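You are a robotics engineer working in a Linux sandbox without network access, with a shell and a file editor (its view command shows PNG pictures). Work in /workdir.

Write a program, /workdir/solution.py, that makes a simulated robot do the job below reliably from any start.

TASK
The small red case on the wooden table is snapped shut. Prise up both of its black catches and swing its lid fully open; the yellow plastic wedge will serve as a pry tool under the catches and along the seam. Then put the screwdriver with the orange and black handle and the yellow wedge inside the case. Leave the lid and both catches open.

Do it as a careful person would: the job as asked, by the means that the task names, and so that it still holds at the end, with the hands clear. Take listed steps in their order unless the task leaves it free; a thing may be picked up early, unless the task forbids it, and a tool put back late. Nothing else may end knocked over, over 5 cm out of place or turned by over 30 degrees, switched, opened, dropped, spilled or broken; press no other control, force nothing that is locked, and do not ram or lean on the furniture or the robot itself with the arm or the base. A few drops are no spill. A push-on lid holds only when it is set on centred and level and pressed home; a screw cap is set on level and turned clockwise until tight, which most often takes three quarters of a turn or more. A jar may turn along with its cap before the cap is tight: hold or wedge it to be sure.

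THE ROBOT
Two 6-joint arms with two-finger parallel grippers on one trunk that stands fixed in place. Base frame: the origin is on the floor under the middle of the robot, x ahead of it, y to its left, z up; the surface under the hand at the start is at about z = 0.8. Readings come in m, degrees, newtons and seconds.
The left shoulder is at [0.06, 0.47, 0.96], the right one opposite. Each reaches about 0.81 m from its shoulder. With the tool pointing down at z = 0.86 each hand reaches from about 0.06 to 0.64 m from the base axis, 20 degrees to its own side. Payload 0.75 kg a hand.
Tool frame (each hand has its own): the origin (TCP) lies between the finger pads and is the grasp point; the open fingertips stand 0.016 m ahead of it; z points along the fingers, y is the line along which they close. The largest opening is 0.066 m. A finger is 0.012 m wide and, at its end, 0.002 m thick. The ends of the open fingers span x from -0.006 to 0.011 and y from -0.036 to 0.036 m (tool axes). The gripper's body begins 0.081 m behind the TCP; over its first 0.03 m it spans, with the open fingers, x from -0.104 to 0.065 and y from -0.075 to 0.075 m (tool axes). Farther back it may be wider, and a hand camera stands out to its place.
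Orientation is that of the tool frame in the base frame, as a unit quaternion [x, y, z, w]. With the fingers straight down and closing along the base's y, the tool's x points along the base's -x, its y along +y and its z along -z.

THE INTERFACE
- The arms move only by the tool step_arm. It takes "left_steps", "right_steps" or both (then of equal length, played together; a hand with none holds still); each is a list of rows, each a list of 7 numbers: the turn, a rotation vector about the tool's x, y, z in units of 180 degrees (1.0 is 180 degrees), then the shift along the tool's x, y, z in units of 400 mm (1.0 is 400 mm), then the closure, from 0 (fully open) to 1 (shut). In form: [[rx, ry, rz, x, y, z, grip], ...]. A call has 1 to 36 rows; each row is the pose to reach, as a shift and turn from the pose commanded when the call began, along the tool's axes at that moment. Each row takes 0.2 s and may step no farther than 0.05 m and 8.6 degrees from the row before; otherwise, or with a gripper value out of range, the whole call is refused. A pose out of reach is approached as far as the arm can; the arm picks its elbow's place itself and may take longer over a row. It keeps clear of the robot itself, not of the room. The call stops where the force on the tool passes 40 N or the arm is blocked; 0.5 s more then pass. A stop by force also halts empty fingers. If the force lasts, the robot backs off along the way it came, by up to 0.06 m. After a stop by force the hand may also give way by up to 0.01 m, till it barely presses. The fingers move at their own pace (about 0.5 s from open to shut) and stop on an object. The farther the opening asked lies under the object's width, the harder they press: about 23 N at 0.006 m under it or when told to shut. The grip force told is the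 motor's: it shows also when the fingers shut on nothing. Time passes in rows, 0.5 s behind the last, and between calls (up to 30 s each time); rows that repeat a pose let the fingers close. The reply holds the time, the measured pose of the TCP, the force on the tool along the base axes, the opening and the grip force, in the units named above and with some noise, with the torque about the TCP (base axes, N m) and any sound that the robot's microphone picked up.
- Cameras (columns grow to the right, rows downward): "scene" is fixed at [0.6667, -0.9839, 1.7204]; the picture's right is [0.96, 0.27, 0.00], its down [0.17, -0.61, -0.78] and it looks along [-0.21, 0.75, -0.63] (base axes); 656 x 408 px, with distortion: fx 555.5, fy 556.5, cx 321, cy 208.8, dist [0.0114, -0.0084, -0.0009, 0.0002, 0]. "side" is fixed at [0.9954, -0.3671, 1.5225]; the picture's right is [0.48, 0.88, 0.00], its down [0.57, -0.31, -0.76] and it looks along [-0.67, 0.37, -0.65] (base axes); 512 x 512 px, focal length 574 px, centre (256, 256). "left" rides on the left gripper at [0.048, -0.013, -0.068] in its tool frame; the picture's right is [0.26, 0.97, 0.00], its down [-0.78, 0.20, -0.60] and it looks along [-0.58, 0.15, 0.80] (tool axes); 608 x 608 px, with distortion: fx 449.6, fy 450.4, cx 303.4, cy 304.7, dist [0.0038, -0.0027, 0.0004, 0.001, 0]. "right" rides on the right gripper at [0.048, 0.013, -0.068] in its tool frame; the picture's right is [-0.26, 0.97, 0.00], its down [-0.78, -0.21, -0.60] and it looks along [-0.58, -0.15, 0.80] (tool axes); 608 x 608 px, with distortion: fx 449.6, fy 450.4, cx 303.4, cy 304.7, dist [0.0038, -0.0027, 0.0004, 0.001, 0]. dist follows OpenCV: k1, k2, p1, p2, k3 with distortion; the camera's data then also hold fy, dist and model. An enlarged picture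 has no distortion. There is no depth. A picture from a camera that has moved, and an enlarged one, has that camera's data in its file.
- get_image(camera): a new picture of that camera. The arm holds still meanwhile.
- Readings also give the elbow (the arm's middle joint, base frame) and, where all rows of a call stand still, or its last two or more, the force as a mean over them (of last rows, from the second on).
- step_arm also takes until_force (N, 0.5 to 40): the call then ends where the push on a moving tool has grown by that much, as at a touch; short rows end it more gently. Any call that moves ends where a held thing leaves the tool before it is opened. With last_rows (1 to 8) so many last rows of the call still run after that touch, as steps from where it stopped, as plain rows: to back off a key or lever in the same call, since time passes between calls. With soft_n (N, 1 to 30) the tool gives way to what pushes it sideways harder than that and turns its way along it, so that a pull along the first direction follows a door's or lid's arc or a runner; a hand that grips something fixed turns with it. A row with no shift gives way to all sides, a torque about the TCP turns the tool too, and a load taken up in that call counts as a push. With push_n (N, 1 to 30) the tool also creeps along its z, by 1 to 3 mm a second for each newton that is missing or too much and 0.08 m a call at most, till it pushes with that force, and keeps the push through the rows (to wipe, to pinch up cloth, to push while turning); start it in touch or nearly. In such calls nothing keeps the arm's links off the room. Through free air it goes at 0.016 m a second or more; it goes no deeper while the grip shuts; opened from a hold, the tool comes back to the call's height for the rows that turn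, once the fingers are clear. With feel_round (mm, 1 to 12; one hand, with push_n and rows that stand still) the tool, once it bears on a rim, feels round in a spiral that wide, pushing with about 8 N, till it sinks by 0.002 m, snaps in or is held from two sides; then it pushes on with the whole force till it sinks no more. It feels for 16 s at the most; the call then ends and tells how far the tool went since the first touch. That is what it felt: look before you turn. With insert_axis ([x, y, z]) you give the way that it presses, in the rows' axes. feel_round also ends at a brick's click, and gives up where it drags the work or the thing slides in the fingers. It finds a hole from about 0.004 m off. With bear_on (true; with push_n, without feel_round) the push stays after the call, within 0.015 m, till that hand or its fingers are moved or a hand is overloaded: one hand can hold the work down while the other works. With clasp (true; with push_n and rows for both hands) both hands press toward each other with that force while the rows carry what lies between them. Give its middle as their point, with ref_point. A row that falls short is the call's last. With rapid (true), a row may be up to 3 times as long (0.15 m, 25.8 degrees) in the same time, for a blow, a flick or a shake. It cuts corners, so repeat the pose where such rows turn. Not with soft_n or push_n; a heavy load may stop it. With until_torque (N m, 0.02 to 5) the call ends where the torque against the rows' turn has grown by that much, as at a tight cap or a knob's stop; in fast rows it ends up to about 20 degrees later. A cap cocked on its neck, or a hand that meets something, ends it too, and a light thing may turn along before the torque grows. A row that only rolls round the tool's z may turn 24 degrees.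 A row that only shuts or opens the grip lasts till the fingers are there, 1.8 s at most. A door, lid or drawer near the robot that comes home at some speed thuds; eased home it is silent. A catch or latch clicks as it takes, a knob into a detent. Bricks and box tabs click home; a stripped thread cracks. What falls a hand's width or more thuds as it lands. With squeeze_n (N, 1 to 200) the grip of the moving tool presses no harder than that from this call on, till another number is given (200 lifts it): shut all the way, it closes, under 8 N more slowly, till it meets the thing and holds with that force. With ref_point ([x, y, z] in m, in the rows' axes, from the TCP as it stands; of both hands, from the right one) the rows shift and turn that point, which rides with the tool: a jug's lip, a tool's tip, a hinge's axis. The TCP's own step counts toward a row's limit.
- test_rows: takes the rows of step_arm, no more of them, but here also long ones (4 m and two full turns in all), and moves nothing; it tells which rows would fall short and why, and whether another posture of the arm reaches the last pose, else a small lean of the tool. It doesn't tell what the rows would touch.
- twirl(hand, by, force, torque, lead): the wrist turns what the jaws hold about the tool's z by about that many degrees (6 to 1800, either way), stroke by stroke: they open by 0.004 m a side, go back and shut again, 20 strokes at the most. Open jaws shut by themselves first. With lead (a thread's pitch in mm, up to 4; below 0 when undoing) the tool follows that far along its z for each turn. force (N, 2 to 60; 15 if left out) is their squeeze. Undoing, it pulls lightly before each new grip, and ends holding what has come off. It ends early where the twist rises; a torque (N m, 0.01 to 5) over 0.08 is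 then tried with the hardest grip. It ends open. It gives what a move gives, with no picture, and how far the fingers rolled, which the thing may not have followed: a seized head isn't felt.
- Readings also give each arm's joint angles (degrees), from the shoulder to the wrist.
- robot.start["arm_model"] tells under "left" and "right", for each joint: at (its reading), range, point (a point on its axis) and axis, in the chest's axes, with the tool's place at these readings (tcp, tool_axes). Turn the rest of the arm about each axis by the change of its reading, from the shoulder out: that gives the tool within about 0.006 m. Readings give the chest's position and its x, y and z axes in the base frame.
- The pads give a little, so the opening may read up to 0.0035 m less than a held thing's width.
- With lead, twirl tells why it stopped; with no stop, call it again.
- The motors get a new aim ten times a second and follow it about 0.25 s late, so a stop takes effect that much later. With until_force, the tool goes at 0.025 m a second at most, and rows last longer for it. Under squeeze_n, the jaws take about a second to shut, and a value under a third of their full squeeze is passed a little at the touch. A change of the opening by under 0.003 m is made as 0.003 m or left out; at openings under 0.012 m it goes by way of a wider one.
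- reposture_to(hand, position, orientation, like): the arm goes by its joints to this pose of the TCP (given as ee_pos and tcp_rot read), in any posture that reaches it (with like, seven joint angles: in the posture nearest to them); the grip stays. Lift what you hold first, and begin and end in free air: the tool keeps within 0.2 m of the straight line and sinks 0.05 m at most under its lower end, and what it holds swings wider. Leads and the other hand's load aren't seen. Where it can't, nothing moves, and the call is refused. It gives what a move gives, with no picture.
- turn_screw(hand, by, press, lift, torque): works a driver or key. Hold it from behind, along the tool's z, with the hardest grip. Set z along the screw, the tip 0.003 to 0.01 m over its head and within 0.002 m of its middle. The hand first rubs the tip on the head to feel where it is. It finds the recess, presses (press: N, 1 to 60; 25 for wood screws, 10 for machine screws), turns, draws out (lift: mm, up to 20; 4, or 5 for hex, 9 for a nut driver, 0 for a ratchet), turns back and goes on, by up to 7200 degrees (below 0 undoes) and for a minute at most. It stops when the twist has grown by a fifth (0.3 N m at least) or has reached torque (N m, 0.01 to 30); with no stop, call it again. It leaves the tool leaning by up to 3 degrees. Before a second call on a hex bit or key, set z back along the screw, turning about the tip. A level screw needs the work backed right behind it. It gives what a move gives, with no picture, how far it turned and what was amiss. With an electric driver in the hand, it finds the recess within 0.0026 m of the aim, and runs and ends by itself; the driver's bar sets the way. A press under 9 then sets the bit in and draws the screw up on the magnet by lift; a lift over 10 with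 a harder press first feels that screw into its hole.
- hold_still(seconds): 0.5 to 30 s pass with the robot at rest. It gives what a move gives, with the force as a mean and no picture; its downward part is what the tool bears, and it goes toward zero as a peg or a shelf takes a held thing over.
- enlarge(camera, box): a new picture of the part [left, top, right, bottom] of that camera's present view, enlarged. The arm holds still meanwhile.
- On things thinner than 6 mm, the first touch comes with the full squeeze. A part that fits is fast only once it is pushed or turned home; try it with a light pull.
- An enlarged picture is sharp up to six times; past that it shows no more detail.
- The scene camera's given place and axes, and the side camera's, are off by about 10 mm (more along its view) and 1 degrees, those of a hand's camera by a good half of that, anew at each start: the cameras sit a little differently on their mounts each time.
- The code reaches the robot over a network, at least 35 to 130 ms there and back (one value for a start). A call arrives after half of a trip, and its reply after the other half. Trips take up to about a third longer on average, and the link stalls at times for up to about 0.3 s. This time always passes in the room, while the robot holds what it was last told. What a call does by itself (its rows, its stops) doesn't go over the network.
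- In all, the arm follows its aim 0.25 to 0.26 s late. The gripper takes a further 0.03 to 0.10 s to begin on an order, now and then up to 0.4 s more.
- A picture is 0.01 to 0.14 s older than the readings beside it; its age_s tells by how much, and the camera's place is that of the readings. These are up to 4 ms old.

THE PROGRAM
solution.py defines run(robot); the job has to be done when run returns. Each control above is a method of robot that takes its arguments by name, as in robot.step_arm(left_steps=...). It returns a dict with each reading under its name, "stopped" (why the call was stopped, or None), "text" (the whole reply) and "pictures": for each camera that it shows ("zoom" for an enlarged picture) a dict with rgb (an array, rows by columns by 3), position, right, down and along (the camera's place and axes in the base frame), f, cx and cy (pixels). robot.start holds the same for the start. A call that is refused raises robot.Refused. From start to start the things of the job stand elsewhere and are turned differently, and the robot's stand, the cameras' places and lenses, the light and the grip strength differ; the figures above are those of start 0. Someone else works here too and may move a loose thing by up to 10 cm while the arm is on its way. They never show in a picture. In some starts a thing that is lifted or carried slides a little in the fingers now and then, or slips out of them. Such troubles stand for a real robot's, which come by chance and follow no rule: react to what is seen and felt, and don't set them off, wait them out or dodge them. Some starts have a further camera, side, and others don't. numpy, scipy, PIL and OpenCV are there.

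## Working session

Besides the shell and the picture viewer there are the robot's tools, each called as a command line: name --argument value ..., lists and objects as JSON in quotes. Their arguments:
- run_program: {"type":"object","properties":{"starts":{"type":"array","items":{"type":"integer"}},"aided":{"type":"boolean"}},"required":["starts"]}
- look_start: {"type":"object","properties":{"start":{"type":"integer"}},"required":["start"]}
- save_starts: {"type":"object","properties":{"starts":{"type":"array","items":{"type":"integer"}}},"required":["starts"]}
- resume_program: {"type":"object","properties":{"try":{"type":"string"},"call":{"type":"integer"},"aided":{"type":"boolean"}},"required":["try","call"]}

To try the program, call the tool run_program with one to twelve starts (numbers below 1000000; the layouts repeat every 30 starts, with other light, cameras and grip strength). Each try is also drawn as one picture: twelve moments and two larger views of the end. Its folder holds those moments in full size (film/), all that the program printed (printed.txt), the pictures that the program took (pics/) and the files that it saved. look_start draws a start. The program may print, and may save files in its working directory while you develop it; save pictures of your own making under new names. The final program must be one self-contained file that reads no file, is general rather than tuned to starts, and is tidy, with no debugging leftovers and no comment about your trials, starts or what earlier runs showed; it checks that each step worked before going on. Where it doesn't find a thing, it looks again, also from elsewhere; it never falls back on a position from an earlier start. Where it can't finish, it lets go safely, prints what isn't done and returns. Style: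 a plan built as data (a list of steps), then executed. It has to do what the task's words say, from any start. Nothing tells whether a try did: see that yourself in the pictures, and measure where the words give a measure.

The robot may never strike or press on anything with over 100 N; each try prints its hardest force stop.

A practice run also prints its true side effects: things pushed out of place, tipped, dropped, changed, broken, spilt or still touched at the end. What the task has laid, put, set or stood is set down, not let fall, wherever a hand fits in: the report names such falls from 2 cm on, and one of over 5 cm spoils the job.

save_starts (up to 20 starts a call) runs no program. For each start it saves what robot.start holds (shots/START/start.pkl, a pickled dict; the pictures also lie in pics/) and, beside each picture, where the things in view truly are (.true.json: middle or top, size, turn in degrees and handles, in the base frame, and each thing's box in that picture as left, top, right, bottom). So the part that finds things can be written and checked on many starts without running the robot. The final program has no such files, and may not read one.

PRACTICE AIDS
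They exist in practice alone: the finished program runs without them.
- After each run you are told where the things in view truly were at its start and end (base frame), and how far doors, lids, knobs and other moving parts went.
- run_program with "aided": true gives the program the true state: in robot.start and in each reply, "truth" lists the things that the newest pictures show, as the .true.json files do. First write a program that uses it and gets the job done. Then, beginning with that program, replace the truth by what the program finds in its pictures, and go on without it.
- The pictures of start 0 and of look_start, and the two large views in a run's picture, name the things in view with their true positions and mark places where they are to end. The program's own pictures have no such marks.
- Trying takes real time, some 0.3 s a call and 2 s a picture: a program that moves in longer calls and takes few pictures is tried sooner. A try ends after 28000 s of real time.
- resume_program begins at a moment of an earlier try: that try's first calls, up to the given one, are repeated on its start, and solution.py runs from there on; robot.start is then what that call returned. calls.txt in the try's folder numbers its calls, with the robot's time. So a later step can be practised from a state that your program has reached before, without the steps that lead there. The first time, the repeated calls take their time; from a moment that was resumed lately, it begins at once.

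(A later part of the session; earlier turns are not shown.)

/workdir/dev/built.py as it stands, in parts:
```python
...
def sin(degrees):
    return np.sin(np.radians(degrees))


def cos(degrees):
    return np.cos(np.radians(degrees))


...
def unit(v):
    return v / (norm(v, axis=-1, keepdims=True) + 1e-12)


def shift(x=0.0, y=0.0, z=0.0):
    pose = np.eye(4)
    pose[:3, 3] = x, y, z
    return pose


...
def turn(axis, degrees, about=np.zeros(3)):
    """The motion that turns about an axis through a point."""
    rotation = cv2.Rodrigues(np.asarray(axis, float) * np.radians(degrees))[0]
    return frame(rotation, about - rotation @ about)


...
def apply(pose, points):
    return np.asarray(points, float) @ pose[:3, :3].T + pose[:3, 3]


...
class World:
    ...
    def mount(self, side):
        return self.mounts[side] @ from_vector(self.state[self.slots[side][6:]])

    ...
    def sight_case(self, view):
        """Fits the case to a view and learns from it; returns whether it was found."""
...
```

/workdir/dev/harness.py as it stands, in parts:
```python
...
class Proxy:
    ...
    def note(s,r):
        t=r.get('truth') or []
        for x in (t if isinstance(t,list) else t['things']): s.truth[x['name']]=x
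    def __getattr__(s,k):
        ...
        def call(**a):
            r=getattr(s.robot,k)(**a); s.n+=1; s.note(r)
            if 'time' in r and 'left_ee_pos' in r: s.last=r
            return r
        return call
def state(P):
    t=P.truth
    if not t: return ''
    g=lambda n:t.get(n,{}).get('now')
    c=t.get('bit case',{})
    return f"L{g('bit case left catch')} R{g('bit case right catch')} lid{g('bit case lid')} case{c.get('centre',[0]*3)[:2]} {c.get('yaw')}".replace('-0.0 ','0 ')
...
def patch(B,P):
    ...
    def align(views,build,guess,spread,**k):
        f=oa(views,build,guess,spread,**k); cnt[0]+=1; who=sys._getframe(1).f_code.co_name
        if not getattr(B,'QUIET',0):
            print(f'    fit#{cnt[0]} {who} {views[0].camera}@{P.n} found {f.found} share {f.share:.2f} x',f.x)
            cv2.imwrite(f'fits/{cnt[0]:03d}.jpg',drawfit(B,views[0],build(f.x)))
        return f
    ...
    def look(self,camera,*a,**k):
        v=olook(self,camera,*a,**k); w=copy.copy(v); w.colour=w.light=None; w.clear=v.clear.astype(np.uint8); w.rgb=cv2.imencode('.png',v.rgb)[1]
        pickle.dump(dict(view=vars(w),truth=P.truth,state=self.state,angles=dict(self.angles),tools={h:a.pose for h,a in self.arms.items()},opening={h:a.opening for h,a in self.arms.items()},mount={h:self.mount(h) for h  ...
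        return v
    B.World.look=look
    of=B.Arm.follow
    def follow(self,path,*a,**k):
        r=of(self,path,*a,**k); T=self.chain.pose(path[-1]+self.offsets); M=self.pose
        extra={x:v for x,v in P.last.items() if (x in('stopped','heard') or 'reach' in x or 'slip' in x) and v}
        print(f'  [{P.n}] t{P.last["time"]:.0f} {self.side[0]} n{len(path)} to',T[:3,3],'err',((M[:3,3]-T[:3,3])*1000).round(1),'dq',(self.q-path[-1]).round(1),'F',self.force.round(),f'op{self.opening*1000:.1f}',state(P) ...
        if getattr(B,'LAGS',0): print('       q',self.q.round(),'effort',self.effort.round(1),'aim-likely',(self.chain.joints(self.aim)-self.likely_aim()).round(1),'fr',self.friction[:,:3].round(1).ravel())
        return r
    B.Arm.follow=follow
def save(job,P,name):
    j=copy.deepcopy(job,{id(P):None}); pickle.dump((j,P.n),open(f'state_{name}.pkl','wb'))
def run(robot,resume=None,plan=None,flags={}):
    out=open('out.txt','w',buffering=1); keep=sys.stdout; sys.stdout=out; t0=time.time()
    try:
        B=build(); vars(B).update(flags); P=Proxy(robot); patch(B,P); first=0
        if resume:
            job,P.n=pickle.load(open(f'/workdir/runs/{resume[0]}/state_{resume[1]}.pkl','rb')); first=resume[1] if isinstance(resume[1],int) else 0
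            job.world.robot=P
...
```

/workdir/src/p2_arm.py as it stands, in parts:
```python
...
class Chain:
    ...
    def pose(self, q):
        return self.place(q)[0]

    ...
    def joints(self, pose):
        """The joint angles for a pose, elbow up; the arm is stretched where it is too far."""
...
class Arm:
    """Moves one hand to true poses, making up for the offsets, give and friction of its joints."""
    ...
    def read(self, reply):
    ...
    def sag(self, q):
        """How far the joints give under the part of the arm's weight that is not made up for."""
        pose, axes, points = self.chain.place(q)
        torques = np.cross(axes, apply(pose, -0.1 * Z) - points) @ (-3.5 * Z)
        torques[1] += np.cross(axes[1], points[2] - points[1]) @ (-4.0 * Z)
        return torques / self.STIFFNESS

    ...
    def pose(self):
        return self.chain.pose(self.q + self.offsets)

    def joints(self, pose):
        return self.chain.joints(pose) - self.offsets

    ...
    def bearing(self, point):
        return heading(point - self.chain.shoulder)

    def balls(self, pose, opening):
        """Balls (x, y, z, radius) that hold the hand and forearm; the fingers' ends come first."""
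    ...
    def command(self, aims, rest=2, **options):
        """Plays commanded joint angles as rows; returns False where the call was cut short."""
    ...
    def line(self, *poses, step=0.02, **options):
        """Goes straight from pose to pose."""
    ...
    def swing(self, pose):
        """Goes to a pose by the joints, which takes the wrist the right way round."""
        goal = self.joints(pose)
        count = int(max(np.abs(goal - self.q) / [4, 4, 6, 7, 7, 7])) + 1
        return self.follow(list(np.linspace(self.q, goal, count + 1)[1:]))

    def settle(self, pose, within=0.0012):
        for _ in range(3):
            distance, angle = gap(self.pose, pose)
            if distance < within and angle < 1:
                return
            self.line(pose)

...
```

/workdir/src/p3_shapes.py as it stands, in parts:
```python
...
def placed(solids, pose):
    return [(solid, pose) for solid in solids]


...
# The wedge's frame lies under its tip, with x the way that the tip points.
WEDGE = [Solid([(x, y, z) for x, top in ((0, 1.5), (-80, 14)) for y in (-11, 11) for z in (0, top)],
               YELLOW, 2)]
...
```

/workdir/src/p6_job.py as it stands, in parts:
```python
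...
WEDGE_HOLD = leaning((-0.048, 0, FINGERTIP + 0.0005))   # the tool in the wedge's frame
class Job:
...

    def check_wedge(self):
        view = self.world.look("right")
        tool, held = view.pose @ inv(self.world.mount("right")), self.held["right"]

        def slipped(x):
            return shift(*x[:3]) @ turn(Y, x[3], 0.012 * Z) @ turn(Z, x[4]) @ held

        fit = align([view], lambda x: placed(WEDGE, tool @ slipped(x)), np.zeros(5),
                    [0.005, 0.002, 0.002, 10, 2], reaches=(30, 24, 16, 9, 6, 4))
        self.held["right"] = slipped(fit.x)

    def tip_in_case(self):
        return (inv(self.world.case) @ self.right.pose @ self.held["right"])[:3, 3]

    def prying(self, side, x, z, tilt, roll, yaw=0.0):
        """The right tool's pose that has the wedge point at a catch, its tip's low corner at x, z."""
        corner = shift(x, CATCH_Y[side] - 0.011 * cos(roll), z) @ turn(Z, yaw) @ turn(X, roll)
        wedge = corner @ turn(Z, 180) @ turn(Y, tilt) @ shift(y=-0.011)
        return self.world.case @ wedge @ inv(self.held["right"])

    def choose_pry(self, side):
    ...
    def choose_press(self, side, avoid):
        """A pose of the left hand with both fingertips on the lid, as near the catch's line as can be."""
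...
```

View /workdir/start0/pics/000_side.png

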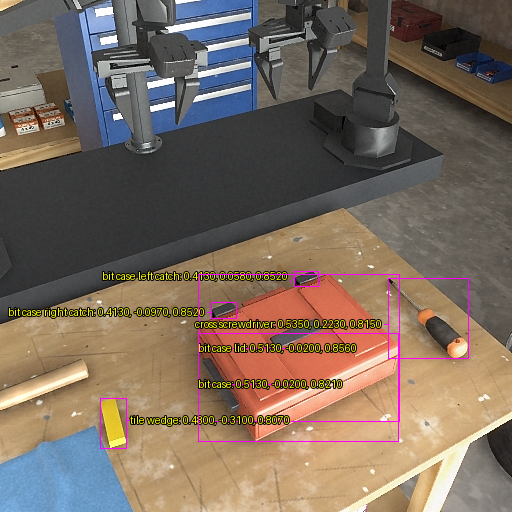

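```bash
cd /workdir; python - <<'E'
import re
s=open('src/p2_arm.py').read()
s=s.replace('''    def settle(self, pose, within=0.0012):''','''    def press(self, pose, force, point, sliding=False):
        """Presses at a pose with a force that acts at a point of the tool.

        Where the hand is to slide on with the force, part of the joints' friction is added.
        """
        q = self.joints(pose)
        torques = self.chain.torques(q, force, apply(self.chain.pose(q), point))
        if sliding:
            ahead = self.joints(shift(*0.001 * unit(force)) @ pose)
            torques += np.where(ahead > q, *self.friction) * np.clip((34 - norm(force)) / 27, 0, 1)
        aim = q - self.sag(q) + torques / self.STIFFNESS
        return self.command(np.linspace(self.chain.joints(self.aim), aim, 4)[1:])

    def settle(self, pose, within=0.0012):''')
open('src/p2_arm.py','w').write(s)
s=open('src/p3_shapes.py').read()
s=s.replace("((0, 1.5), (-80, 14)) for y in (-11, 11)","((0, 2.4), (-80, 14)) for y in (-11.4, 11.4)")
open('src/p3_shapes.py','w').write(s)
s=open('dev/harness.py').read()
s=s.replace('''    B.Arm.follow=follow
''','''    B.Arm.follow=follow
    op=B.Arm.press
    def press(self,pose,force,*a,**k):
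        r=op(self,pose,force,*a,**k); M=self.pose
        extra={x:v for x,v in P.last.items() if (x in('stopped','heard') or 'reach' in x or 'slip' in x) and v}
        print(f'  [{P.n}] t{P.last["time"]:.0f} {self.side[0]} press',np.round(force,1),'off',((M[:3,3]-pose[:3,3])*1000).round(1),'FL',np.round(P.last['left_wrist_force']),'FR',np.round(P.last['right_wrist_force']),f'op{self.opening*1000:.1f}',state(P),extra or '')
        return r
    B.Arm.press=press
''')
open('dev/harness.py','w').write(s)
s=open('src/p6_job.py').read()
a=s.index('    def check_wedge'); b=s.index('    def tip_in_case')
s=s[:a]+'''    def check_wedge(self):
        view = self.world.look("right")
        tool = view.pose @ inv(self.world.mount("right"))

        def slipped(x):
            return shift(*x[:3]) @ turn(Y, x[3], 0.012 * Z) @ turn(Z, x[4]) @ inv(WEDGE_HOLD)

        fit = align([view], lambda x: placed(WEDGE, tool @ slipped(x)), np.zeros(5),
                    [0.006, 0.001, 0.001, 10, 1], reaches=(30, 24, 16, 9, 6, 4))
        self.held["right"] = slipped(fit.x)

'''+s[b:]
open('src/p6_job.py','w').write(s)
E
cat > solution.py <<'E'
import sys; sys.path.insert(0,'/workdir/dev')
import harness, pickle, numpy as np
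def brace(job,B,pull):
    L=job.left; b=L.bearing(job.press[:3,3])+90
    return L.press(job.press,pull*np.array([B.cos(b),B.sin(b),0])-26*B.Z,.016*B.Z)
def ready(job,B,P,side):
    R,L,W=job.right,job.left,job.world; sh=B.shift
    job.check_wedge()
    o=job.o=job.choose_pry(side); T=job.prying(side,-.075,.07,*o); print(o)
    hover=job.prying(side,-.06,.095,*o)
    R.swing(sh(z=.06)@hover); R.line(hover); W.sight_case(W.look('right')); job.check_wedge()
    avoid=np.vstack([R.balls(p,.022) for p in (T,hover,sh(-.03,.02,0)@T)])
    press=job.press=job.choose_press(side,avoid); print('press',B.inv(W.case)@press@sh(z=.016))
    L.swing(sh(0,.04,.07)@press); L.line(sh(z=.015)@press); L.line(sh(z=-.003)@press,step=.005)
    job.press=L.pose
    brace(job,B,0); brace(job,B,4); W.look('side')
def pry(job,B,P,side):
    R,L,W=job.right,job.left,job.world; sh=B.shift; o=job.o
    W.sight_case(W.look('right'))
    tip=job.held['right'][:3,3]; axis=(job.prying(side,0,0,*o)@job.held['right'])[:3,0]
    R.line(job.prying(side,-.07,.075,*o),step=.008); print('tip',job.tip_in_case()*1000); W.look('right')
    R.line(job.prying(side,-.078,.068,*o),job.prying(side,-.087,.0675,*o),step=.004,push=(2*axis,tip)); print('tip',job.tip_in_case()*1000); W.look('right')
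    at=R.pose
    for f in(6,9,12,15,18,21,24,27,30):
        if f>12: brace(job,B,f*.5-2)
        ok=R.press(at,f*axis,tip,sliding=True); print(f,'tip',job.tip_in_case()*1000,'left',(L.pose[:3,3]-job.press[:3,3])*1000); W.look('right')
        if not ok or job.tip_in_case()[0]<-.104: break
    job.check_wedge(); W.look('side')
def run(robot): harness.run(robot,resume=('013_start6',4),plan=[lambda *a:ready(*a,'right'),lambda *a:pry(*a,'right')])
E
```

```text
(no output)
```

resume_program --try "013_start6" --call 46 --aided true

```text
start 6: the program ran to its end; ended at 155 s after 43 calls; force stops 3, the hardest at 40 N; side effects: wedge is still touched; bits case lid is still touched; picture: runs/014_start6/film.png
truly, at the start (base frame, m): bit case left catch middle [0.37, 0.086, 0.852], turned to -0.0 degrees (shut 0.0, open 80.0); bit case right catch middle [0.37, -0.069, 0.852], turned to -0.0 degrees (shut 0.0, open 80.0); bit case lid middle [0.47, 0.008, 0.856], turned to -0.0 degrees (shut 0.0, open 105.0); cross screwdriver middle [0.327, 0.207, 0.815], turned -16.0 degrees; tile wedge middle [0.327, -0.179, 0.807], turned 116.0 degrees; bit case middle [0.47, 0.008, 0.821], turned -90.0 degrees
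truly, at the end (base frame, m): bit case left catch middle [0.363, 0.091, 0.852], turned to 0.0 degrees (shut 0.0, open 80.0); bit case right catch middle [0.352, -0.064, 0.852], turned to 4.9 degrees (shut 0.0, open 80.0); bit case lid middle [0.458, 0.008, 0.856], turned to -0.0 degrees (shut 0.0, open 105.0); cross screwdriver middle [0.327, 0.207, 0.815], turned -16.0 degrees; tile wedge middle [0.396, -0.066, 0.881], turned 0.0 degrees; bit case middle [0.459, 0.008, 0.821], turned -93.0 degrees
truly, parts that move: bit case left catch turns from 0 (shut) to 80 (open) degrees: -0 at the start, -0 to -0 on the way, 0 at the end; bit case right catch turns from 0 (shut) to 80 (open) degrees: -0 at the start, -0 to 4.9 on the way, 4.9 at the end; bit case lid turns from 0 (shut) to 105 (open) degrees: -0 at the start, -0 to -0 on the way, -0 at the end
```

```bash
cd /workdir; cut -c1-330 runs/014_start6/out.txt
```

```text
== step 4 <lambda> at call 46, real 0s
    fit#1 check_wedge right@47 found 66 share 0.84 x [0.    0.    0.001 0.03  0.592]
(25, 0, 0)
  [49] t111 r n34 to [ 0.444 -0.069  0.991] err [-0.3 -0.8  1.9] dq [-0.1 -0.3  0.2  0.1 -0.   0. ] F [-13. -18.  -6.] op20.9 L0 R0 lid0 case[0.47, 0.008] -90.0 
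  [50] t113 r n4 to [ 0.444 -0.069  0.931] err [0.4 0.5 1.2] dq [ 0.  -0.1  0.  -0.2 -0.2  0.2] F [2. 3. 6.] op20.9 L0 R0 lid0 case[0.47, 0.008] -90.0 
    fit#2 sight_case right@51 found 69 share 0.88 x [ 0.001  0.003  0.002  0.    -0.001  0.   ]
    learn innov [ 0.5 -0.9  0.6] [0.1 0.2 0.1] chi 2 case [ 0.469  0.008 -0.074]
    fit#3 check_wedge right@52 found 50 share 0.68 x [-0.002 -0.     0.001  2.183  0.216]
press [[-0.133 -0.985 -0.112  0.015]
 [-0.754  0.174 -0.633 -0.04 ]
 [ 0.643 -0.    -0.766  0.073]
 [ 0.     0.     0.     1.   ]]
  [53] t118 l n16 to [0.485 0.018 0.955] err [ 0.1 -0.9  0.8] dq [ 0.1 -0.  -0.   0.  -0.2 -0.1] F [-17.  14.  -1.] op66.1 L0 R0 lid0 case[0.47, 0.008] -90.0 
  [54] t121 l n4 to [ 0.485 -0.022  0.9  ] err [1.8 0.6 1.4] dq [-0.2 -0.1  0.   0.3 -0.2 -0.3] F [-22.  19.  -0.] op66.1 L0 R0 lid0 case[0.47, 0.008] -90.0 
  [55] t122 l n4 to [ 0.485 -0.022  0.882] err [ 1.1 -0.   1.6] dq [-0.1 -0.1  0.   0.1 -0.2  0.1] F [ 5. -3.  5.] op66.1 L0 R0 lid0 case[0.47, 0.008] -90.0 
  [56] t124 l press [  0.   0. -26.] off [-0.3  0.4 -1.9] FL [-4.  4. 37.] FR [-1. -2.  3.] op65.9 L0 R0 lid0 case[0.47, 0.008] -90.0 
  [57] t125 l press [  3.    2.6 -26. ] off [-0.3 -0.1 -1.7] FL [ 3. -3.  0.] FR [4. 3. 1.] op65.7 L0 R0 lid0 case[0.47, 0.008] -90.0 {'stopped': 'stopped in row 4 (left hand): the force on the tool passed its limit at 40 N (the readings are from after the stop); the commanded pose is now the measured one'}
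== step 5 <lambda> at call 58, real 39s
    fit#4 sight_case right@59 found 67 share 0.89 x [-0.     0.002  0.002 -0.     0.     0.001]
    learn innov [ 0.1 -0.   0.7] [-0.   0.1  0.1] chi 0 case [ 0.468  0.008 -0.084]
  [60] t127 r n3 to [ 0.437 -0.07   0.912] err [0.2 0.5 4.9] dq [ 0.1 -0.6  0.3 -0.4 -0.3  0.5] F [3. 4. 5.] op20.9 L0 R0 lid0 case[0.47, 0.008] -90.0 
tip [-69.45  -76.615  79.445]
  [62] t130 r n7 to [ 0.42  -0.07   0.905] err [ 0.1 -0.6 -4.4] dq [-0.1  0.6 -0.3  0.2  0.3 -0.1] F [16. 19. -4.] op20.9 L0 R0.1 lid0 case[0.47, 0.008] -90.0 
tip [-87.315 -78.23   63.376]
  [64] t132 r press [-5.4  0.  -2.5] off [-1.7  0.5 -0.5] FL [ 2. -2.  1.] FR [14. 12. -1.] op20.9 L0 R0.1 lid0 case[0.469, 0.008] -90.0 
6 tip [-89.179 -77.674  63.04 ] left [-0.408 -0.194 -1.693]
  [66] t133 r press [-8.2  0.  -3.8] off [-3.9  1.6 -0.9] FL [ 2. -2.  1.] FR [14. 11.  2.] op20.9 L0 R0.1 lid0 case[0.468, 0.009] -91.0 
9 tip [-91.608 -76.581  62.868] left [-0.408 -0.194 -1.693]
  [68] t135 r press [-10.9   0.   -5.1] off [-9.7  3.6 -2.7] FL [ 2. -2.  1.] FR [10.  5.  3.] op21.1 L0 R0.1 lid0 case[0.463, 0.008] -92.0 
12 tip [-97.793 -74.771  61.461] left [-0.408 -0.194 -1.693]
  [70] t136 l press [  4.2   3.6 -26. ] off [-0.4 -0.2 -1.9] FL [-4.  2. -1.] FR [3. 5. 3.] op65.9 L0 R0.1 lid0 case[0.463, 0.008] -92.0 {'stopped': 'stopped in row 4 (left hand): the force on the tool passed its limit at 40 N (the readings are from after the stop); the commanded pose is now the measured one'}
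  [71] t138 r press [-13.6   0.   -6.3] off [-10.1   3.5  -2.7] FL [-4.  2. -0.] FR [6. 4. 3.] op20.9 L0 R0.1 lid0 case[0.463, 0.008] -92.0 
15 tip [-98.116 -74.745  61.383] left [-0.389 -0.223 -1.888]
  [73] t140 l press [  5.3   4.6 -26. ] off [-0.  -0.2 -1.8] FL [-4.  3.  0.] FR [2. 5. 2.] op65.7 L0 R0.1 lid0 case[0.463, 0.008] -92.0 {'stopped': 'stopped in row 5 (left hand): the force on the tool passed its limit at 40 N (the readings are from after the stop); the commanded pose is now the measured one'}
  [74] t141 r press [-16.3   0.   -7.6] off [-10.1   3.2  -2.7] FL [-2.  1. -1.] FR [ 2. -0.  3.] op20.9 L0 R0.1 lid0 case[0.463, 0.008] -92.0 
18 tip [-98.035 -74.769  61.306] left [-0.002 -0.203 -1.787]
  [76] t143 l press [  6.4   5.6 -26. ] off [ 3.9  6.  -0.2] FL [ 20. -21.   4.] FR [ 2. -1.  3.] op66.1 L0 R0.1 lid0 case[0.463, 0.008] -92.0 
  [77] t144 r press [-19.    0.   -8.9] off [-10.3   3.1  -2.9] FL [ 19. -18.   3.] FR [9. 7. 7.] op20.9 L0 R0.1 lid0 case[0.463, 0.008] -92.0 
21 tip [-98.229 -74.686  61.105] left [ 3.897  5.988 -0.199]
  [79] t146 l press [  7.6   6.6 -26. ] off [6.  7.9 0.2] FL [ 16. -17.   4.] FR [8. 6. 7.] op66.1 L0 R0.2 lid0 case[0.463, 0.008] -92.0 
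  [80] t148 r press [-21.8   0.  -10.1] off [-11.3   2.7  -3.4] FL [ 15. -14.   2.] FR [ 6. -2.  7.] op20.9 L0 R0.2 lid0 case[0.462, 0.008] -92.0 
24 tip [-99.448 -75.212  60.834] left [5.999 7.885 0.196]
  [82] t150 l press [  8.7   7.5 -26. ] off [ 9.3 11.   0.2] FL [ 1. -5.  2.] FR [ 5. -2.  8.] op66.1 L0 R0.3 lid0 case[0.462, 0.008] -92.0 
  [83] t151 r press [-24.5   0.  -11.4] off [-12.7   3.4  -4.6] FL [ 3. -5.  1.] FR [ 8. -2. 10.] op21.1 L0 R0.3 lid0 case[0.461, 0.008] -92.0 
27 tip [-101.006  -74.421   59.801] left [ 9.303 10.979  0.188]
  [85] t153 l press [  9.8   8.5 -26. ] off [15.7 17.3  0.4] FL [ 3. -4.  1.] FR [ 2. -8.  8.] op66.1 L0 R0.6 lid0 case[0.46, 0.008] -93.0 
  [86] t155 r press [-27.2   0.  -12.7] off [-16.3   4.2  -9.3] FL [ 4. -6.  2.] FR [ 4. -6. 10.] op21.1 L0 R1.8 lid0 case[0.459, 0.008] -93.0 
30 tip [-105.047  -74.379   55.574] left [15.712 17.265  0.377]
    fit#5 check_wedge right@88 found 58 share 0.87 x [  0.001  -0.001   0.001 -10.391  -0.053]
== end 6 at call 89, real 118s
```

View /workdir/runs/014_start6/film.png

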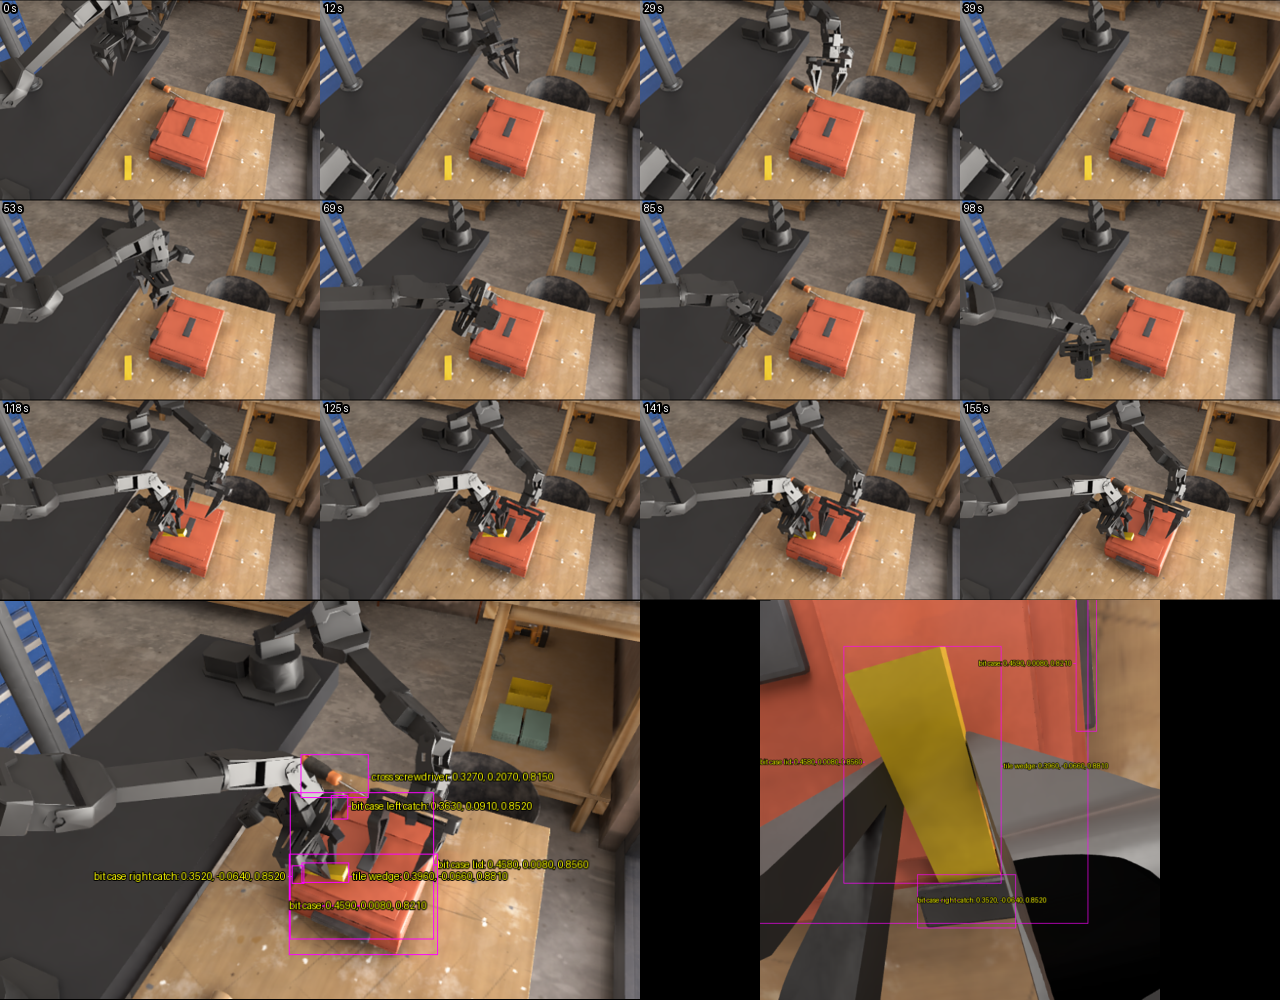

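```bash
cd /workdir; sed -n '54,82p' runs/014_start6/calls.txt | cut -c1-420; cat runs/014_start6/printed.txt | head
```

```text
54 120.7 s step_arm
55 122.4 s step_arm
56 124.0 s step_arm
57 125.3 s step_arm
58 125.4 s get_image
59 125.5 s get_image
60 127.3 s step_arm
61 127.4 s get_image
62 129.8 s step_arm
63 129.9 s get_image
64 131.6 s step_arm
65 131.6 s get_image
66 133.3 s step_arm
67 133.3 s get_image
68 135.0 s step_arm
69 135.1 s get_image
70 136.5 s step_arm
71 138.1 s step_arm
72 138.2 s get_image
73 139.7 s step_arm
74 141.2 s step_arm
75 141.3 s get_image
76 143.0 s step_arm
77 144.5 s step_arm
78 144.8 s get_image
79 146.5 s step_arm
80 148.1 s step_arm
81 148.2 s get_image
82 149.8 s step_arm
```

```bash
cd /workdir; python - <<'E'
s=open('dev/harness.py').read()
s=s.replace("r=getattr(s.robot,k)(**a); s.n+=1; s.note(r)\n","r=getattr(s.robot,k)(**a); s.n+=1; s.note(r)\n            if k!='get_image': open('texts.txt','a').write(f'--- {s.n} {k} '+str({x:(np.round(v[-1],4).tolist(),len(v)) if x.endswith('steps') else v for x,v in a.items()})+'\\n'+'\\n'.join(l for l in r['text'].split('\\n') if not l.startswith(('truth','chest')))[:1800]+'\\n')\n")
open('dev/harness.py','w').write(s)
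E
cat > solution.py <<'E'
import sys; sys.path.insert(0,'/workdir/dev')
import harness, pickle, numpy as np
def ready(job,B,P,side):
    R,L,W=job.right,job.left,job.world; sh=B.shift
    job.check_wedge()
    o=job.o=job.choose_pry(side); T=job.prying(side,-.075,.07,*o); print(o)
    hover=job.prying(side,-.06,.095,*o)
    R.swing(sh(z=.06)@hover); R.line(hover); W.sight_case(W.look('right')); job.check_wedge()
    avoid=np.vstack([R.balls(p,.022) for p in (T,hover,sh(-.03,.02,0)@T)])
    press=job.press=job.choose_press(side,avoid); print('press',B.inv(W.case)@press@sh(z=.016))
    L.swing(sh(0,.04,.07)@press); L.line(sh(z=.015)@press); L.line(sh(z=-.003)@press,step=.005)
    job.press=L.pose
def stiff(job,B,P):
    L=job.left
    for f in (4,8,12,16,19,22,25,19,12,0):
        L.press(job.press,-f*B.Z,.016*B.Z)
        print('   aim-meas mm',(L.aim[:3,3]-L.chain.pose(L.q)[:3,3])*1000,'dq',L.chain.joints(L.aim)-L.q,'M',P.last['left_moment'],'mean',P.last.get('left_mean force'))
        r=P.hold_still(seconds=2); print('   held',r['left_wrist_force'],r.get('left_mean force'),r['left_moment'],r['left_ee_pos'])
def run(robot): harness.run(robot,resume=('013_start6',4),plan=[lambda *a:ready(*a,'right'),stiff])
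E
```

```text
(no output)
```

resume_program --try "013_start6" --call 46 --aided true

```text
start 6: the program ran to its end; ended at 164 s after 29 calls; force stops 1, the hardest at 40 N; side effects: wedge is still touched; picture: runs/015_start6/film.png
truly, at the start (base frame, m): bit case left catch middle [0.37, 0.086, 0.852], turned to -0.0 degrees (shut 0.0, open 80.0); bit case right catch middle [0.37, -0.069, 0.852], turned to -0.0 degrees (shut 0.0, open 80.0); bit case lid middle [0.47, 0.008, 0.856], turned to -0.0 degrees (shut 0.0, open 105.0); cross screwdriver middle [0.327, 0.207, 0.815], turned -16.0 degrees; tile wedge middle [0.327, -0.179, 0.807], turned 116.0 degrees; bit case middle [0.47, 0.008, 0.821], turned -90.0 degrees
truly, at the end (base frame, m): bit case left catch middle [0.37, 0.086, 0.852], turned to -0.0 degrees (shut 0.0, open 80.0); bit case right catch middle [0.37, -0.069, 0.852], turned to -0.0 degrees (shut 0.0, open 80.0); bit case lid middle [0.47, 0.008, 0.856], turned to -0.0 degrees (shut 0.0, open 105.0); cross screwdriver middle [0.327, 0.207, 0.815], turned -16.0 degrees; tile wedge middle [0.438, -0.069, 0.914], turned 1.0 degrees; bit case middle [0.47, 0.008, 0.821], turned -90.0 degrees
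truly, parts that move: bit case left catch turns from 0 (shut) to 80 (open) degrees: -0 at the start, -0 to -0 on the way, -0 at the end; bit case right catch turns from 0 (shut) to 80 (open) degrees: -0 at the start, -0 to -0 on the way, -0 at the end; bit case lid turns from 0 (shut) to 105 (open) degrees: -0 at the start, -0 to -0 on the way, -0 at the end
```

```bash
cd /workdir; d=$(ls -d runs/* | tail -1); sed -n '/== step 5/,$p' $d/out.txt | cut -c1-300; grep -A24 -- '--- 66' $d/texts.txt | cut -c1-300
```

```text
== step 5 stiff at call 55, real 34s
  [56] t124 l press [-0. -0. -4.] off [ 0.   0.1 -0.4] FL [ 6. -2.  8.] FR [-2. -2.  2.] op66.1 L0 R0 lid0 case[0.47, 0.008] -90.0 
   aim-meas mm [0.319 0.557 2.37 ] dq [ 0.025 -0.333  0.095 -0.406  0.025  0.069] M [0.26, 0.41, -0.37] mean [4.69, -2.38, 6.91]
   held [4.1, -1.8, 6.5] [4.69, -2.48, 7.41] [0.18, 0.37, -0.27] [0.4873, -0.0204, 0.8789]
  [58] t128 l press [-0. -0. -8.] off [ 0.2  0.2 -0.8] FL [ 17. -11.  15.] FR [-2. -2.  3.] op66.1 L0 R0 lid0 case[0.47, 0.008] -90.0 
   aim-meas mm [ -1.674   3.314 -11.756] dq [ 0.032  0.873 -0.03  -0.989  0.546  0.004] M [0.24, 0.55, -0.5] mean [16.85, -11.78, 14.82]
   held [-17.7, 13.7, 8.7] [12.39, -7.96, 14.22] [-0.39, -0.25, 0.34] [0.4875, -0.0204, 0.8786]
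  [60] t132 l press [ -0.  -0. -12.] off [ 0.3  0.2 -0.7] FL [ 8. -6. 19.] FR [-2. -3.  2.] op66.1 L0 R0 lid0 case[0.47, 0.008] -90.0 
   aim-meas mm [ -3.821   6.391 -26.27 ] dq [ 0.022  1.695  0.802 -1.233  0.247 -0.408] M [0.13, 0.17, -0.18] mean [5.96, -4.0, 18.88]
   held [5.6, -4.3, 20.7] [6.99, -4.55, 19.12] [0.12, 0.09, -0.07] [0.4876, -0.0204, 0.8785]
  [62] t136 l press [ -0.  -0. -16.] off [ 0.4  0.3 -0.8] FL [-15.  12.  21.] FR [-2. -4.  2.] op66.1 L0 R0 lid0 case[0.47, 0.008] -90.0 
   aim-meas mm [ -6.219   9.585 -40.465] dq [ 0.111  2.704  1.046 -2.058  0.364 -0.065] M [-0.4, -0.39, 0.53] mean [-13.3, 10.61, 22.0]
   held [-13.0, 10.5, 21.8] [-14.44, 11.32, 22.48] [-0.31, -0.36, 0.53] [0.4877, -0.0203, 0.8784]
  [64] t141 l press [ -0.  -0. -19.] off [ 0.5  0.3 -0.9] FL [ 18. -13.  32.] FR [-2. -2.  1.] op66.1 L0 R0 lid0 case[0.47, 0.008] -90.0 
   aim-meas mm [ -8.206  12.196 -51.002] dq [ 0.131  3.531  1.128 -2.535  0.589  0.179] M [0.12, 0.26, -0.17] mean [15.68, -11.1, 31.07]
   held [-11.2, 8.9, 26.4] [-8.56, 7.06, 26.52] [-0.59, -0.12, 0.34] [0.4878, -0.0203, 0.8784]
  [66] t145 l press [ -0.  -0. -22.] off [ 0.5  0.  -0.6] FL [-4.  3.  1.] FR [-7. -9. -3.] op65.7 L0 R0 lid0 case[0.47, 0.008] -90.0 {'stopped': 'stopped in row 5 (left hand): the force on the tool passed its limit at 40 N (the readings are from after the stop); the commanded pose is now the measur
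   aim-meas mm [-16.002  12.242 -78.656] dq [-0.044  6.269  1.672  0.331  0.184  0.251] M [-0.09, -0.37, 0.18] mean [-12.3, 9.35, 30.27]
   held [-2.4, 1.6, -0.9] [-2.57, 1.46, -0.44] [-0.12, -0.12, 0.11] [0.4878, -0.0206, 0.8788]
  [68] t149 l press [ -0.  -0. -25.] off [1.1 3.  0.9] FL [ 12. -12.  -2.] FR [-4. -7. -1.] op66.1 L0 R0 lid0 case[0.47, 0.008] -90.0 
   aim-meas mm [-12.992  15.077 -73.951] dq [-0.25   5.684  1.701 -0.455  0.48  -0.221] M [-0.29, -0.1, 0.32] mean [16.25, -14.65, 0.26]
   held [10.3, -11.7, -1.0] [11.82, -11.83, -0.98] [-0.24, -0.1, 0.28] [0.4886, -0.0171, 0.8804]
  [70] t153 l press [ -0.  -0. -19.] off [2.7 3.9 8.9] FL [ 18. -16.  -4.] FR [-3. -4. -1.] op66.1 L0 R0 lid0 case[0.47, 0.008] -90.0 
   aim-meas mm [-10.406   8.597 -60.904] dq [-0.104  4.999  0.941  0.256  0.393  0.473] M [0.12, -0.02, -0.06] mean [17.61, -15.28, -3.56]
   held [15.5, -14.5, -4.0] [17.24, -14.65, -3.66] [0.12, 0.0, -0.03] [0.4901, -0.0166, 0.8892]
  [72] t157 l press [ -0.  -0. -12.] off [ 4.4  0.5 33.8] FL [ 5. -4. -6.] FR [-3. -2. -0.] op66.1 L0 R0 lid0 case[0.47, 0.008] -90.0 
   aim-meas mm [ -8.023   6.193 -60.871] dq [-0.129  5.036  0.884  0.581  0.197  0.161] M [0.1, -0.1, 0.04] mean [6.88, -6.07, -5.12]
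   held [3.7, -2.7, -5.9] [4.91, -4.41, -5.62] [0.04, -0.11, 0.1] [0.4918, -0.0202, 0.9143]
  [74] t161 l press [0. 0. 0.] off [ 6.1 -4.7 76.2] FL [ 3. -2. -6.] FR [-2. -2. -1.] op66.1 L0 R0 lid0 case[0.47, 0.008] -90.0 
   aim-meas mm [ -4.547   2.924 -59.698] dq [-0.104  5.183  0.233  0.473  0.574  0.395] M [-0.03, -0.11, 0.09] mean [0.98, -1.68, -7.07]
   held [7.7, -5.8, -4.1] [6.93, -5.56, -5.26] [0.03, -0.02, 0.02] [0.4941, -0.0256, 0.9573]
== end 6 at call 75, real 117s
--- 66 step_arm {'left_steps': ([-0.0041, -0.0043, -0.0021, -0.0198, 0.0061, 0.0184, 0.0], 5)}
time: 144.7
left_ee_pos: [0.4878, -0.0206, 0.8787]
left_tcp_rot: [-0.582, 0.738, -0.23, -0.252]
left_wrist_force: [-4.0, 2.7, 0.7]
left_mean force: [-12.3, 9.35, 30.27]
left_moment: [-0.09, -0.37, 0.18]
left_opening: 0.0657
left_gripper_force: 0.0
left_joint angles: [39.1, 55.8, 0.0, 43.3, 38.3, 64.2, 103.6]
left_elbow: [0.2789, 0.2929, 1.0789]
right_ee_pos: [0.4427, -0.0703, 0.9241]
right_tcp_rot: [0.977, 0.013, 0.213, 0.005]
right_wrist_force: [-6.9, -8.6, -2.7]
right_mean force: [-1.96, -1.99, 1.21]
right_moment: [0.3, -0.25, 0.14]
right_opening: 0.0209
right_gripper_force: 25.1
right_joint angles: [53.2, 32.1, 0.0, 72.8, -22.4, 61.8, -119.9]
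right_elbow: [0.1861, -0.302, 1.1831]
left joints allow a turn about the tool's z of: [270.0, -70.0]
stops so far: 1, the hardest at 40 N
stopped in row 5 (left hand): the force on the tool passed its limit at 40 N (the readings are from after the stop); the commanded pose is now the measured one
--- 67 hold_still {'seconds': 2}
time: 147.3
```

```bash
cd /workdir; d=runs/015_start6; grep -E "^---|right_ee_pos|right_joint a|right_wrist_f|left_joint a" $d/texts.txt | sed -n '/--- 56/,/--- 70/p' | cut -c1-110 | paste - - - - - | sed 's/step_arm.*left_joint/ left_joint/' | cut -c1-260
```

```text
--- 56  left_joint angles: [39.2, 55.7, 0.0, 43.4, 38.0, 64.2, 103.5]	right_ee_pos: [0.4433, -0.0694, 0.9269]	right_wrist_force: [-1.6, -1.7, 1.7]	right_joint angles: [53.2, 31.8, 0.0, 72.7, -22.4, 61.7, -120.0]
--- 57 hold_still {'seconds': 2}	left_joint angles: [39.1, 55.7, 0.0, 43.4, 38.1, 64.2, 103.5]	right_ee_pos: [0.4432, -0.0695, 0.9264]	right_wrist_force: [-1.9, -2.6, 2.8]	right_joint angles: [53.2, 31.9, 0.0, 72.7, -22.4, 61.6, -120.0]
--- 58  left_joint angles: [39.1, 55.5, 0.0, 43.8, 38.2, 63.9, 103.5]	right_ee_pos: [0.4432, -0.0697, 0.9261]	right_wrist_force: [-1.8, -1.6, 3.1]	right_joint angles: [53.2, 31.9, 0.0, 72.7, -22.4, 61.6, -120.0]
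--- 59 hold_still {'seconds': 2}	left_joint angles: [39.2, 55.6, 0.0, 43.5, 37.9, 64.1, 103.8]	right_ee_pos: [0.4431, -0.0697, 0.9256]	right_wrist_force: [-1.1, -2.6, 2.3]	right_joint angles: [53.2, 31.9, 0.0, 72.7, -22.4, 61.6, -119.9]
--- 60  left_joint angles: [39.1, 55.6, 0.0, 43.5, 38.0, 64.1, 103.8]	right_ee_pos: [0.443, -0.0698, 0.9256]	right_wrist_force: [-1.7, -2.6, 1.6]	right_joint angles: [53.2, 32.0, 0.0, 72.8, -22.4, 61.6, -119.9]
--- 61 hold_still {'seconds': 2}	left_joint angles: [39.1, 55.6, 0.0, 43.6, 38.1, 64.0, 103.7]	right_ee_pos: [0.4429, -0.0698, 0.9253]	right_wrist_force: [-2.6, -2.5, 1.7]	right_joint angles: [53.2, 32.0, 0.0, 72.8, -22.4, 61.6, -119.9]
--- 62  left_joint angles: [39.1, 55.6, 0.0, 43.7, 38.3, 64.0, 103.5]	right_ee_pos: [0.4429, -0.0698, 0.9251]	right_wrist_force: [-2.3, -3.7, 2.5]	right_joint angles: [53.2, 32.0, 0.0, 72.8, -22.4, 61.6, -119.9]
--- 63 hold_still {'seconds': 2}	left_joint angles: [39.1, 55.6, 0.0, 43.6, 38.3, 64.0, 103.5]	right_ee_pos: [0.4429, -0.0697, 0.9248]	right_wrist_force: [-2.1, -3.2, 2.2]	right_joint angles: [53.2, 32.0, 0.0, 72.8, -22.4, 61.6, -119.9]
--- 64  left_joint angles: [39.1, 55.6, 0.0, 43.7, 38.3, 63.9, 103.4]	right_ee_pos: [0.4429, -0.0697, 0.9246]	right_wrist_force: [-1.9, -2.3, 0.7]	right_joint angles: [53.2, 32.1, 0.0, 72.8, -22.4, 61.6, -119.9]
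--- 65 hold_still {'seconds': 2}	left_joint angles: [39.1, 55.6, 0.0, 43.6, 38.3, 64.0, 103.5]	right_ee_pos: [0.4429, -0.0697, 0.9243]	right_wrist_force: [-1.2, -2.4, 0.8]	right_joint angles: [53.2, 32.1, 0.0, 72.8, -22.4, 61.6, -119.9]
--- 66  left_joint angles: [39.1, 55.8, 0.0, 43.3, 38.3, 64.2, 103.6]	right_ee_pos: [0.4427, -0.0703, 0.9241]	right_wrist_force: [-6.9, -8.6, -2.7]	right_joint angles: [53.2, 32.1, 0.0, 72.8, -22.4, 61.8, -119.9]
--- 67 hold_still {'seconds': 2}	left_joint angles: [39.1, 55.8, 0.0, 43.3, 38.3, 64.3, 103.6]	right_ee_pos: [0.4428, -0.0702, 0.9244]	right_wrist_force: [-5.1, -7.0, -2.4]	right_joint angles: [53.2, 32.1, 0.0, 72.7, -22.4, 61.9, -119.9]
--- 68  left_joint angles: [39.4, 55.1, 0.0, 43.6, 35.5, 64.2, 103.7]	right_ee_pos: [0.4429, -0.0701, 0.9246]	right_wrist_force: [-3.8, -6.6, -1.4]	right_joint angles: [53.2, 32.1, 0.0, 72.6, -22.4, 61.9, -119.9]
--- 69 hold_still {'seconds': 2}	left_joint angles: [39.4, 55.0, 0.0, 43.6, 35.2, 64.3, 103.7]	right_ee_pos: [0.4428, -0.0698, 0.9248]	right_wrist_force: [-3.6, -5.2, -1.7]	right_joint angles: [53.2, 32.1, 0.0, 72.6, -22.4, 61.9, -119.9]
--- 70 step_arm {'left_steps': ([0.0083, 0.0085, 0.0043, 0.0389, -0.0111, -0.0379, 0.0], 5)}				
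```

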